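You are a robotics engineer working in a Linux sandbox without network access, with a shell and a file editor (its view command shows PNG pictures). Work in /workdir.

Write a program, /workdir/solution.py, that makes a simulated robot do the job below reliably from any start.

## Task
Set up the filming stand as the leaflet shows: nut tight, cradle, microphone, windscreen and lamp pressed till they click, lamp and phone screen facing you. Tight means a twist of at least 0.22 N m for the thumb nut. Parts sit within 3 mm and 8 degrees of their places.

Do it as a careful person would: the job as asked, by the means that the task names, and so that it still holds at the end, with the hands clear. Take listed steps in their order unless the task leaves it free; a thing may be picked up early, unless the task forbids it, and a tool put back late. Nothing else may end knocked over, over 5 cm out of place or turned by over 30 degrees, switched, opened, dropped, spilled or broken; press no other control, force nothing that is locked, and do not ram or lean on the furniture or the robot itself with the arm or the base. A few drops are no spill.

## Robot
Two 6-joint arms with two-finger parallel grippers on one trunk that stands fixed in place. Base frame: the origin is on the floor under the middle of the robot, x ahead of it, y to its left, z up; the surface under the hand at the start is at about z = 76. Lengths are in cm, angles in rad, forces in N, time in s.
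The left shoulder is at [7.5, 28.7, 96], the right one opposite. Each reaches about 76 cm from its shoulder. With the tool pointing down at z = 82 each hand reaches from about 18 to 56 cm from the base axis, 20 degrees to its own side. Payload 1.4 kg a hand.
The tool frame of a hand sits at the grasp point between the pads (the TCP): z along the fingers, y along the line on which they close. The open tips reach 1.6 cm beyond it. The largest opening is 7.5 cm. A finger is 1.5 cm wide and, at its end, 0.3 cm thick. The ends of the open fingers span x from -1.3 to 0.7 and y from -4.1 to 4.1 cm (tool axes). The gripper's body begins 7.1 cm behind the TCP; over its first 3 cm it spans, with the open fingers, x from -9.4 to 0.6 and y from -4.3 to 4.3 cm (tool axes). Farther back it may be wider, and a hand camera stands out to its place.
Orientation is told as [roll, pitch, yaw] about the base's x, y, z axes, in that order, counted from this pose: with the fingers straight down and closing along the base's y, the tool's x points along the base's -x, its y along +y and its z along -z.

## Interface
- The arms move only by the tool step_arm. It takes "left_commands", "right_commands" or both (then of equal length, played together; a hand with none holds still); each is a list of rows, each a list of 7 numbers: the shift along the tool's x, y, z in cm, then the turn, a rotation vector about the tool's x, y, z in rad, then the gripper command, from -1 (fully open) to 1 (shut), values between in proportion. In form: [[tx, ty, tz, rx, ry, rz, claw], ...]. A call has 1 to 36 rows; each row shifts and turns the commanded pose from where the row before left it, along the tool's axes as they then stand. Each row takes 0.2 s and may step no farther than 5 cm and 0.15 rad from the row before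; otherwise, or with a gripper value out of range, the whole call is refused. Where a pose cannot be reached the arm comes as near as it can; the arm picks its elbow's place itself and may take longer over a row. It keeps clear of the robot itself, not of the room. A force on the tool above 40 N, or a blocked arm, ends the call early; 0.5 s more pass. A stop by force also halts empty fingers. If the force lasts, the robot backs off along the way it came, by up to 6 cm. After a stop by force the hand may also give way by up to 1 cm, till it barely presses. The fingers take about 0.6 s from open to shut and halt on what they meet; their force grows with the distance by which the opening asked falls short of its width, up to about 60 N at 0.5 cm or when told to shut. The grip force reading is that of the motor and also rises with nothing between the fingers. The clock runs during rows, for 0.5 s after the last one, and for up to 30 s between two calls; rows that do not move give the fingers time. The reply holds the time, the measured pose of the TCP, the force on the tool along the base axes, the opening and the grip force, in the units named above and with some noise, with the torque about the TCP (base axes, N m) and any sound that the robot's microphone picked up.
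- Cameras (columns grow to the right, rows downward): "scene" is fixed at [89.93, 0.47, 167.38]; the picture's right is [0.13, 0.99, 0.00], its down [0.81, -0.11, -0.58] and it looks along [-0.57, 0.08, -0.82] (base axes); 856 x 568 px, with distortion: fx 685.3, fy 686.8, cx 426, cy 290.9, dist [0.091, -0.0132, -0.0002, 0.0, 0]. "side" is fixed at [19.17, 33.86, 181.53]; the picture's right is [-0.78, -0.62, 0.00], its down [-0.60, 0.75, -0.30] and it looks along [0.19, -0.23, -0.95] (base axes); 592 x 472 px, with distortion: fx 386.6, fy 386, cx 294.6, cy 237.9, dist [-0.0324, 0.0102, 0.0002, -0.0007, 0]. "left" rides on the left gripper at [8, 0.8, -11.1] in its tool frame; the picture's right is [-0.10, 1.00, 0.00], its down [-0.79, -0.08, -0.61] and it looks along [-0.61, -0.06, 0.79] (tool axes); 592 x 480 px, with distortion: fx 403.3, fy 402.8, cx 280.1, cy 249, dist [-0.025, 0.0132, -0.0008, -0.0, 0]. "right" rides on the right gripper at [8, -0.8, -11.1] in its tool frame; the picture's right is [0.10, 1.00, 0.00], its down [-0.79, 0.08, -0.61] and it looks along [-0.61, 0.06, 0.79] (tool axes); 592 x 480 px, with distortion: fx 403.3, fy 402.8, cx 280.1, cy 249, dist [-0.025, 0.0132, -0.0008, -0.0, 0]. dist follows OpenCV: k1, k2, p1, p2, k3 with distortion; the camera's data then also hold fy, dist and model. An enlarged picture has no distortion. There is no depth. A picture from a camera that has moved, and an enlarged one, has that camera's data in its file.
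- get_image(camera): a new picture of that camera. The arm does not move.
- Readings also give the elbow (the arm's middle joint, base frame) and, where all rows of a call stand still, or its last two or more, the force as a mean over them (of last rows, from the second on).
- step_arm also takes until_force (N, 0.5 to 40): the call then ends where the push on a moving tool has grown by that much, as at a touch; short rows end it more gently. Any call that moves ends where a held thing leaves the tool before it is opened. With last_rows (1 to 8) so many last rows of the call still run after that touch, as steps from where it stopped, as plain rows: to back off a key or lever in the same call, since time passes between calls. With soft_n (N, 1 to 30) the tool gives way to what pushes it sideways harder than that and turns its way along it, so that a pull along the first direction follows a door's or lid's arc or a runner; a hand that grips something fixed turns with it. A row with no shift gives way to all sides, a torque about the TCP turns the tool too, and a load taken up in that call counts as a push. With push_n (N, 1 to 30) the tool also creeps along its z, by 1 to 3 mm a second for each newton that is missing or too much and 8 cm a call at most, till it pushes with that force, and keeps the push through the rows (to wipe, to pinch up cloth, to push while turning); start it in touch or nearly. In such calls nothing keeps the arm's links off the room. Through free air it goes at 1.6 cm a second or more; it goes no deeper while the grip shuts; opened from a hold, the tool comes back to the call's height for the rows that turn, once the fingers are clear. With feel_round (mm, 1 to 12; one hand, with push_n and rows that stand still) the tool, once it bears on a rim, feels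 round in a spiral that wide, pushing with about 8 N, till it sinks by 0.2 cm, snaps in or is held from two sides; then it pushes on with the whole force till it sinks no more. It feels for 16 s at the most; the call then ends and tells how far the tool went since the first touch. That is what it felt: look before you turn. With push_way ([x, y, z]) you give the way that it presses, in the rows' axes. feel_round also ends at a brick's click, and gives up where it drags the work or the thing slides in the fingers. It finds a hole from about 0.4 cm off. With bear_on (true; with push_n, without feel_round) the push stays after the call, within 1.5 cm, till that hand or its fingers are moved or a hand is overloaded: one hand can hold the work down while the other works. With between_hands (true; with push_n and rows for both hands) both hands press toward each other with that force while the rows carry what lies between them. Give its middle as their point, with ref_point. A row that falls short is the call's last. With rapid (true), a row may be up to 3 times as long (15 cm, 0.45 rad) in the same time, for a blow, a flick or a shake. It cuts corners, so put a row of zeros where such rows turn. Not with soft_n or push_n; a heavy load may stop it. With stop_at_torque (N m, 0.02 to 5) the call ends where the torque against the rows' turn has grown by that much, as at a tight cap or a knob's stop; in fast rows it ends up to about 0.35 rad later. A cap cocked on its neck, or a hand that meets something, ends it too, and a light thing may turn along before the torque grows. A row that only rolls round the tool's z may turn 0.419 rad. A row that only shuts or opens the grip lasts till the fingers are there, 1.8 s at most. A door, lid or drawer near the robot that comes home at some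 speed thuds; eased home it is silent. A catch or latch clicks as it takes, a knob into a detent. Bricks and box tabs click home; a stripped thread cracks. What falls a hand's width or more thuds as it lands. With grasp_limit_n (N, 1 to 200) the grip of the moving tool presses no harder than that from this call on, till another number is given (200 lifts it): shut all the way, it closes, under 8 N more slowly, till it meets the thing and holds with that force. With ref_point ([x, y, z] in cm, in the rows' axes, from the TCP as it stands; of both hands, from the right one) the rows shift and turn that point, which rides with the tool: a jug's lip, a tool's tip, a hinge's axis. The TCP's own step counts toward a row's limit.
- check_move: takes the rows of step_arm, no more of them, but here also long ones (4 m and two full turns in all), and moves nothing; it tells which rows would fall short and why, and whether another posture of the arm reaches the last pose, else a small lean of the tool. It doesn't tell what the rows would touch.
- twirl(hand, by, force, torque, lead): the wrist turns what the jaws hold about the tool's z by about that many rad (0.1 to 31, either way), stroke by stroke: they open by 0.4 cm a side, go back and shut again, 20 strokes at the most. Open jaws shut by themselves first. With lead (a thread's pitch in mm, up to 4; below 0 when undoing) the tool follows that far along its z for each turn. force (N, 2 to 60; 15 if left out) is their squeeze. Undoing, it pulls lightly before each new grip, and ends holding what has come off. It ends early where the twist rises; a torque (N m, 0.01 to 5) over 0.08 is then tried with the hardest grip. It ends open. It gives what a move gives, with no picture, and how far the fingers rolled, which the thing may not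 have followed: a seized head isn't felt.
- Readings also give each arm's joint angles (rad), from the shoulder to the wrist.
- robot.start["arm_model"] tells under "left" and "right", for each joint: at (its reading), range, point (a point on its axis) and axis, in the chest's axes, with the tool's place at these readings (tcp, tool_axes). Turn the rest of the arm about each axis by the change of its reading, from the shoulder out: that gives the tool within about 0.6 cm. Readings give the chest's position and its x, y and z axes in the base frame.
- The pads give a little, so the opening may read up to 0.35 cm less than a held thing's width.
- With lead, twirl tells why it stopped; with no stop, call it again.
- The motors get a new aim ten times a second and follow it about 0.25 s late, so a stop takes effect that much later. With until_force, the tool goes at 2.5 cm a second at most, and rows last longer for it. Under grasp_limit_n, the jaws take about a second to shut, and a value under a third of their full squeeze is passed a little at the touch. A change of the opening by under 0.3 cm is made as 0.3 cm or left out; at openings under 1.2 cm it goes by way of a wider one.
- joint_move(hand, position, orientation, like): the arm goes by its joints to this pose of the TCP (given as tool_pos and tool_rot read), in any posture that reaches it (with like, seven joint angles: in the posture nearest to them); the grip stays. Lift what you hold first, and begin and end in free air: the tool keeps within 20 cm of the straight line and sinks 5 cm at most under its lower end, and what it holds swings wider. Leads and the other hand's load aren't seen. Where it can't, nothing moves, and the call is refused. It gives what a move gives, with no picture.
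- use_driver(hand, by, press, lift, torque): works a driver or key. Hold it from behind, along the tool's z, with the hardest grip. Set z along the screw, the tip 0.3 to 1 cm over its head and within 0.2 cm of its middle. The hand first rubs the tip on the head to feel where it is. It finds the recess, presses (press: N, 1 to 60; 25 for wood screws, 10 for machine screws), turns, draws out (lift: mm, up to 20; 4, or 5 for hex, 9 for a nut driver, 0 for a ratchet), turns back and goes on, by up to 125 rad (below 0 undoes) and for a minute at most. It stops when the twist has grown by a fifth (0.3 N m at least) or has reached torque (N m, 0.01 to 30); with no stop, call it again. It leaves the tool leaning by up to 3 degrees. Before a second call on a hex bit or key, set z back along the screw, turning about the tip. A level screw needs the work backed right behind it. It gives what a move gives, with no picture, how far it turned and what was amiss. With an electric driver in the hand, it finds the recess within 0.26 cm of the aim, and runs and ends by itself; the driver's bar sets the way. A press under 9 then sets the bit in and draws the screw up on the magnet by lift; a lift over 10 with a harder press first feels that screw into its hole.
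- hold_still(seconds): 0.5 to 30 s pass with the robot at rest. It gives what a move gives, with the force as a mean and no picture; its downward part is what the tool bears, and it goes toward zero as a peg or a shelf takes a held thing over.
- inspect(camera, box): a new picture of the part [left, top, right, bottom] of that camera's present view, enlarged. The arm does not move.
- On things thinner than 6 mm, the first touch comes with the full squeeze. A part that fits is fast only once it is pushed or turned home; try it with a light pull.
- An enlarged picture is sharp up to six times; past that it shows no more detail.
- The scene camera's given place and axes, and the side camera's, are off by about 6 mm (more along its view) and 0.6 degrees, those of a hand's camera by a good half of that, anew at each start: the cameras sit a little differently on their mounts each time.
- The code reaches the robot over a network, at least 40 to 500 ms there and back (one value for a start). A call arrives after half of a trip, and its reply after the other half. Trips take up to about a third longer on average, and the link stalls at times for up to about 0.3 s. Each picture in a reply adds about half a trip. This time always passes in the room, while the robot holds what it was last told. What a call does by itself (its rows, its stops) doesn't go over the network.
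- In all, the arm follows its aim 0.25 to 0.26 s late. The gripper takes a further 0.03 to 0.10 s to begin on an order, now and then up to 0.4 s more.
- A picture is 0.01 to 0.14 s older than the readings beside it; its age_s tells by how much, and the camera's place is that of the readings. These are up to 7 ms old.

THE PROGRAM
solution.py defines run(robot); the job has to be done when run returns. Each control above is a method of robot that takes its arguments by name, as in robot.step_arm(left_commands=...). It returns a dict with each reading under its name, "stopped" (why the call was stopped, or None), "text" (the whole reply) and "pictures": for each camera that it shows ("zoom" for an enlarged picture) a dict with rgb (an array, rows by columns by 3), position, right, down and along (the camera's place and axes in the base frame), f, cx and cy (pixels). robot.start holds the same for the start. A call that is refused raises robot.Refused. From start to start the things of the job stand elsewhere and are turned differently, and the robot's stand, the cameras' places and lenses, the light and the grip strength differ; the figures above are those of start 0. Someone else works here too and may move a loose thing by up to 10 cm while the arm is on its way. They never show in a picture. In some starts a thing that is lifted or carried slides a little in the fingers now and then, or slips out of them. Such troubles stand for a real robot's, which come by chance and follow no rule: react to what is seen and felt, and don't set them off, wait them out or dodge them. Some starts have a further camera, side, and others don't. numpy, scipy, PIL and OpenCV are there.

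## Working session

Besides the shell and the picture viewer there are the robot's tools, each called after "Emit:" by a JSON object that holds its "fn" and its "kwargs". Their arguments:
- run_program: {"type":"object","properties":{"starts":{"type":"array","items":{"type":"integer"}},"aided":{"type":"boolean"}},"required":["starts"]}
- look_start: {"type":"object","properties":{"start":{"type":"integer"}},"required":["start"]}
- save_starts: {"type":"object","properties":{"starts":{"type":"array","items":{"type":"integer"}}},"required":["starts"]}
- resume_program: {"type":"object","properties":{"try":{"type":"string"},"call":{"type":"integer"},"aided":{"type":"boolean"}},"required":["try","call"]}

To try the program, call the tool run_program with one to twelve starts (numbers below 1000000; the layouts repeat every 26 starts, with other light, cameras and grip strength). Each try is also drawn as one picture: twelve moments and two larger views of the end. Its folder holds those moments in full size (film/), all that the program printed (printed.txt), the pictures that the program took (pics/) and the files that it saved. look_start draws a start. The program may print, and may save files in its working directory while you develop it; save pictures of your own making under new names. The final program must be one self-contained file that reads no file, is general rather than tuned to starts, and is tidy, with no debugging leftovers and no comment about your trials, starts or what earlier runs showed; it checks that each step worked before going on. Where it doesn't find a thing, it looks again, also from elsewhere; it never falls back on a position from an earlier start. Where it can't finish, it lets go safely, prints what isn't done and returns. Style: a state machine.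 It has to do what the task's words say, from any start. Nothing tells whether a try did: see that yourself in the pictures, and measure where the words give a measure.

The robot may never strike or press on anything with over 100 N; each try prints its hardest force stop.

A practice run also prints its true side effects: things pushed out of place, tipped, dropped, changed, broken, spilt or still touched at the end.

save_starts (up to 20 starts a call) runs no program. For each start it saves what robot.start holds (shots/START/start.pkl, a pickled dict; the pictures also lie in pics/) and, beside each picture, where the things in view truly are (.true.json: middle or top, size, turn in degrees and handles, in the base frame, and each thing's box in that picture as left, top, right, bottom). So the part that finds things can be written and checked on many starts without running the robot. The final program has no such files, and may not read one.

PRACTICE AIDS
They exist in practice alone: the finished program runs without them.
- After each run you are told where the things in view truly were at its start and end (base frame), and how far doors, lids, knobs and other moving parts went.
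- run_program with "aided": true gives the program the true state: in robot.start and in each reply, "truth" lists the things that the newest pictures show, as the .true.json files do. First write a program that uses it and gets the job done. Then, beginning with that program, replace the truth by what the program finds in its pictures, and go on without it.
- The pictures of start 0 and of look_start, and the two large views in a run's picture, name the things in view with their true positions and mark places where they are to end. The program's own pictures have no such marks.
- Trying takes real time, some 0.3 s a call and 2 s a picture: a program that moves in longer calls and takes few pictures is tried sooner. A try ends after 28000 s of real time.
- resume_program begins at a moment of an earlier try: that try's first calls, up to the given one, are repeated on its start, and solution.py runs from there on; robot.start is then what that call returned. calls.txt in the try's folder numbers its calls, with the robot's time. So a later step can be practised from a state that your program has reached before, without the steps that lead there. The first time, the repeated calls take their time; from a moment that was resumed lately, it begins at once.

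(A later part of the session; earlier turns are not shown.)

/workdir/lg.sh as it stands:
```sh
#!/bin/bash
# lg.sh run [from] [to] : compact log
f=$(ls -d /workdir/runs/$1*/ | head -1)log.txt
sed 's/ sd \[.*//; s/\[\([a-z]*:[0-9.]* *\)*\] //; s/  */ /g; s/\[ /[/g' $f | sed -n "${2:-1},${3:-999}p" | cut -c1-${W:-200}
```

```bash
cd /workdir && n=$(grep -n "phone plan" runs/037_start69/log.txt | head -1 | cut -d: -f1); W=230 ./lg.sh 037_start69 $n $((n+36)); echo; n=$(grep -n "phone plan" runs/037_start76/log.txt | head -1 | cut -d: -f1); W=200 ./lg.sh 037_start76 $n $((n+42)); tail -12 runs/037_start76/log.txt | cut -c1-150
```

```text
== 62 microphone plan clock 127 real 263 cpu 42 mem 368
 route L2.1[-0.9 0. 0.9] [48.7 25.6 78.5] h-21 l24 > [40. 44.3 78.5] h-30 l24 cost 1.6
== 62 microphone pick clock 127 real 267 cpu 44 mem 368
 66 see microphone 0.71 v60 togrip [-9.1 -6.3 -74.2]mm [1.1 -0.5 1.7]
 68 settle False in 2 err [1.9 -0.6 -1. ] 0.3deg margin 0.95
 69 see microphone 0.61 v82 togrip [-1.6 -0.3 -25.6]mm [0.2 -0.1 -0.2]
 70 settle True in 1 err [-0.8 -1.5 0.1] 0.2deg margin 0.94
 71 see microphone 0.57 v108 togrip [0.3 0.2 -0.4]mm [0.1 -0.1 0.1]
 71 settle True in 0 err [-0.4 0.3 0.3] 0.1deg margin 0.94
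 72 grip left 0.0 45 -> 1.96 42.1
 75 see microphone 0.70 v159 inhand 
== 75 microphone plan clock 150 real 303 cpu 50 mem 368
 route L2.1[-1.1 0. 1.1] [49.4 26.1 81.5] h-18 l24 > [40.2 44.2 78.6] h-32 l24 cost 0.5
== 75 microphone set_down clock 150 real 303 cpu 51 mem 368
 77 see microphone 0.59 v159 inhand [-0.4 0.1 -0.5]mm [-0.1 0.4 -0.1]
 78 settle True in 1 err [0.3 -0.1 0.7] 0.2deg margin 0.99
 79 push rows 4 F [-1.6 -1.1 2.9] M [0.06 0.06 -0.01] w 1.99 off [-0.9 396.6 -275. ]
 82 see microphone 0.58 v159 togrip [-6.6 1.6 -72.8]mm [0.1 -0.5 -0.4]
== 82 bar plan clock 168 real 333 cpu 54 mem 368
== 82 nut plan clock 168 real 333 cpu 54 mem 368
 route R3.5[-0.6 -0.3 2. ] [55.5 -4.2 78.6] h30 l34 > [48.1 -16.6 78.6] h30 l34 cost 1.1
== 82 nut pick clock 168 real 334 cpu 55 mem 368
 87 see nut 0.87 togrip [-5.3 -1.1 -72. ]mm [0.1 1.6 0.2]
 88 settle True in 1 err [-1.2 1.2 -0.5] 0.3deg margin 0.69
 89 see nut 0.87 togrip [0.8 0.5 -27.7]mm [-0.2 0.2 -0. ]
 90 settle True in 1 err [-0.2 0.3 0.8] 0.4deg margin 0.64
 91 see nut 0.85 togrip [0.3 0.3 -0.8]mm [-0. 0. 0.7]
 91 settle True in 0 err [-0.7 -0. 0.5] 0.7deg margin 0.64
 92 grip right 0.0 20 -> 3.36 16.0
 95 see nut 0.86 inhand 
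== 95 nut plan clock 195 real 371 cpu 59 mem 368
 route R3.5[-0.1 -0.1 2.3] [55.8 -4.1 80.9] h30 l34 > [48.5 -16.3 78.9] h28 l34 cost 0.4
== 95 nut set_down clock 195 real 371 cpu 60 mem 368
 97 see nut 0.87 inhand [-0.7 -0.5 0.3]mm [-0.4 0.3 0.4]
 99 settle True in 2 err [-0.4 -0.6 -0.4] 0.6deg margin 1.05
 100 push rows 3 F [-0.3 0.1 1.8] M [0. 0.01 0. ] w 3.36 off [40.6 -119.3 -0.8]
 103 see nut 0.87 togrip [-15.9 1.6 -72.2]mm [0.4 -2.1 0.1]

== 318 microphone plan clock 752 real 1504 cpu 95 mem 372
 route L2.1[-1.3 -0.4 2.9] [40.2 21. 78.9] h9 l18 > [26.9 21. 79. ] h60 l18 _ L2.1[-1. 0. 2.7] [26.9 21.4 78.6] h150 l15 > [44.3 9.8 86.2] h14 l75 cost 13.3
== 318 microphone pick clock 752 real 1512 cpu 103 mem 372
 322 see microphone 0.61 v41 togrip [-4.7 2.2 -68. ]mm [0.4 -0.4 -1.4]
 323 settle True in 1 err [-0.4 1. -0.4] 0.3deg margin 0.90
 324 see microphone 0.65 v68 togrip [0.6 0.4 -22.6]mm [0.1 0.1 0. ]
 325 settle True in 1 err [0.3 -0.7 0.6] 0.2deg margin 0.89
 326 see microphone 0.67 v102 togrip [-0.8 0.7 -0.5]mm [-0.3 -0.2 0.3]
 326 settle True in 0 err [0.7 -0.8 0.7] 0.5deg margin 0.89
 327 grip left 0.0 45 -> 1.99 42.0
 330 see microphone 0.68 v168 inhand 
== 330 microphone plan clock 785 real 1558 cpu 110 mem 372
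 route L2.1[-1.4 -0.4 3. ] [40.3 21.4 81.5] h9 l18 > [33.9 24.7 79.1] h0 l16 _ L2.1[-0.9 0. 1.7] [34.3 26. 78.6] h90 l30 > [44.2 9.9 85.3] h14 l60 cost 10.3
== 330 microphone set_down clock 785 real 1561 cpu 113 mem 372
 332 see microphone 0.76 v168 inhand [-0.8 -0.3 -0.3]mm [-0.3 0.9 0.2]
 334 settle False in 2 err [1.5 -1.2 -0.7] 0.2deg margin 0.57
 335 push rows 3 F [0.2 -0.6 1.1] M [0. 0.07 0.02] w 1.99 off [-173.6 -110.2 -58.6]
 338 see microphone 0.67 v168 togrip [6.7 11.6 -71.6]mm [0.5 -1. -0.4]
== 338 microphone plan clock 803 real 1592 cpu 115 mem 372
 route L2.1[-0.9 0. 1.7] [34. 25.9 78.6] h89 l30 > [44.2 9.8 85.3] h14 l60 cost 2.6
== 338 microphone pick clock 803 real 1593 cpu 116 mem 372
 342 see microphone 0.69 v168 togrip [3.8 -0.2 -77.5]mm [-0.4 -0.8 -0.2]
 344 settle False in 2 err [-1.8 1.9 -1.3] 0.5deg margin 0.64
 345 see microphone 0.78 v168 togrip [-0.2 -1.3 -31.8]mm [0.2 0.2 0.3]
 346 settle True in 1 err [0.5 0.9 -0.6] 0.6deg margin 0.76
 347 see microphone 0.66 v168 togrip [0.2 1.2 0.6]mm [0.4 0.6 0.1]
 347 settle True in 0 err [1.2 0.5 -0.5] 0.7deg margin 0.76
 348 grip left 0.0 45 -> 1.99 39.3
 351 see microphone 0.72 v168 inhand 
== 351 microphone plan clock 828 real 1633 cpu 121 mem 372
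 route L2.1[-0.9 -0. 1.5] [33.9 26.1 81. ] h90 l31 > [44.3 9.8 85.2] h13 l59 cost 2.0
== 351 microphone seat clock 828 real 1633 cpu 121 mem 372
 354 see microphone 0.69 v168 inhand [-0.5 -0.1 -0.1]mm [-0.1 0.7 -0.1] toseat [-1.5 -1.1 38.1]mm [-0.5 0.9 -0.6]
 357 settle False in 3 err [-1. 0.5 -0.5] 0.8deg margin 0.53
 360 see microphone 0.69 v168 inhand [0.1 0. -0. ]mm [0. 0. 0.5] toseat [-0.9 1. 10.8]mm [0.3 -0.4 1. ]
 362 settle False in 2 err [-0. -0. 0.8] 1.3deg margin 0.52
 363 push rows 4 F [1.1 0.5 -0.4] M [0.02 -0.04 0.03] w 1.99 off [1.3 1.7 2.3]
 365 see microphone 0.65 v168 inhand [-0. -0. 0.]mm [-0.1 -0.3 -0.1] toseat [0.1 0.3 2.5]mm [-0.1 -0.6 -0.3]
== 365 microphone press clock 855 real 1698 cpu 130 mem 372
 366 push rows 3 F [0.3 -0.3 6.8] M [0.05 0.02 -0.01] w 1.99 off [-0.9 -0.2 -0.1]
 367 push rows 3 F [-0.3 0.6 9.3] M [-0.03 0. -0.03] w 1.99 off [-0.1 0.7 -0.7]
 >> 368 heard: snap
 368 push rows 3 F [0.1 -0.9 12.9] M [0.09 0.24 -0.01] w 1.99 off [-2.3 -0. -2.6]
    492 push rows 3 F [ 2.1  3.1 -2.5] M [ 0.1  -0.21 -0.25] w 2.18 off [ 0.2 -0.9 -0. ]
  496 see lamp 0.64 [right:0.80 left:0.78] toseat [ 0.2 -0.5  0. ]mm [-0.4 -0.1  0.2] sd [0.32 0.51 0.23]
== 496 - check clock 1141 real 2279 cpu 192 mem 372
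  503 see remote 0.89 v168 [left:0.73 right:0.71 scene:0.67 side:0.70]
  503 see bar 0.84 vinf [left:0.73 right:0.71 scene:0.67 side:0.70]
  503 see nut 0.84 [left:0.73 right:0.71 scene:0.67 side:0.70]
  503 see cradle 0.63 v151 [left:0.73 right:0.71 scene:0.67 side:0.70]
  503 see microphone 0.77 v168 [left:0.73 right:0.71 scene:0.67 side:0.70]
  503 see windscreen 0.84 [left:0.73 right:0.71 scene:0.67 side:0.70]
  503 see phone 0.71 [left:0.73 right:0.71 scene:0.67 side:0.70]
  503 see lamp 0.70 [left:0.73 right:0.71 scene:0.67 side:0.70]
== 503 end clock 1158 real 2308 cpu 201 mem 372
```

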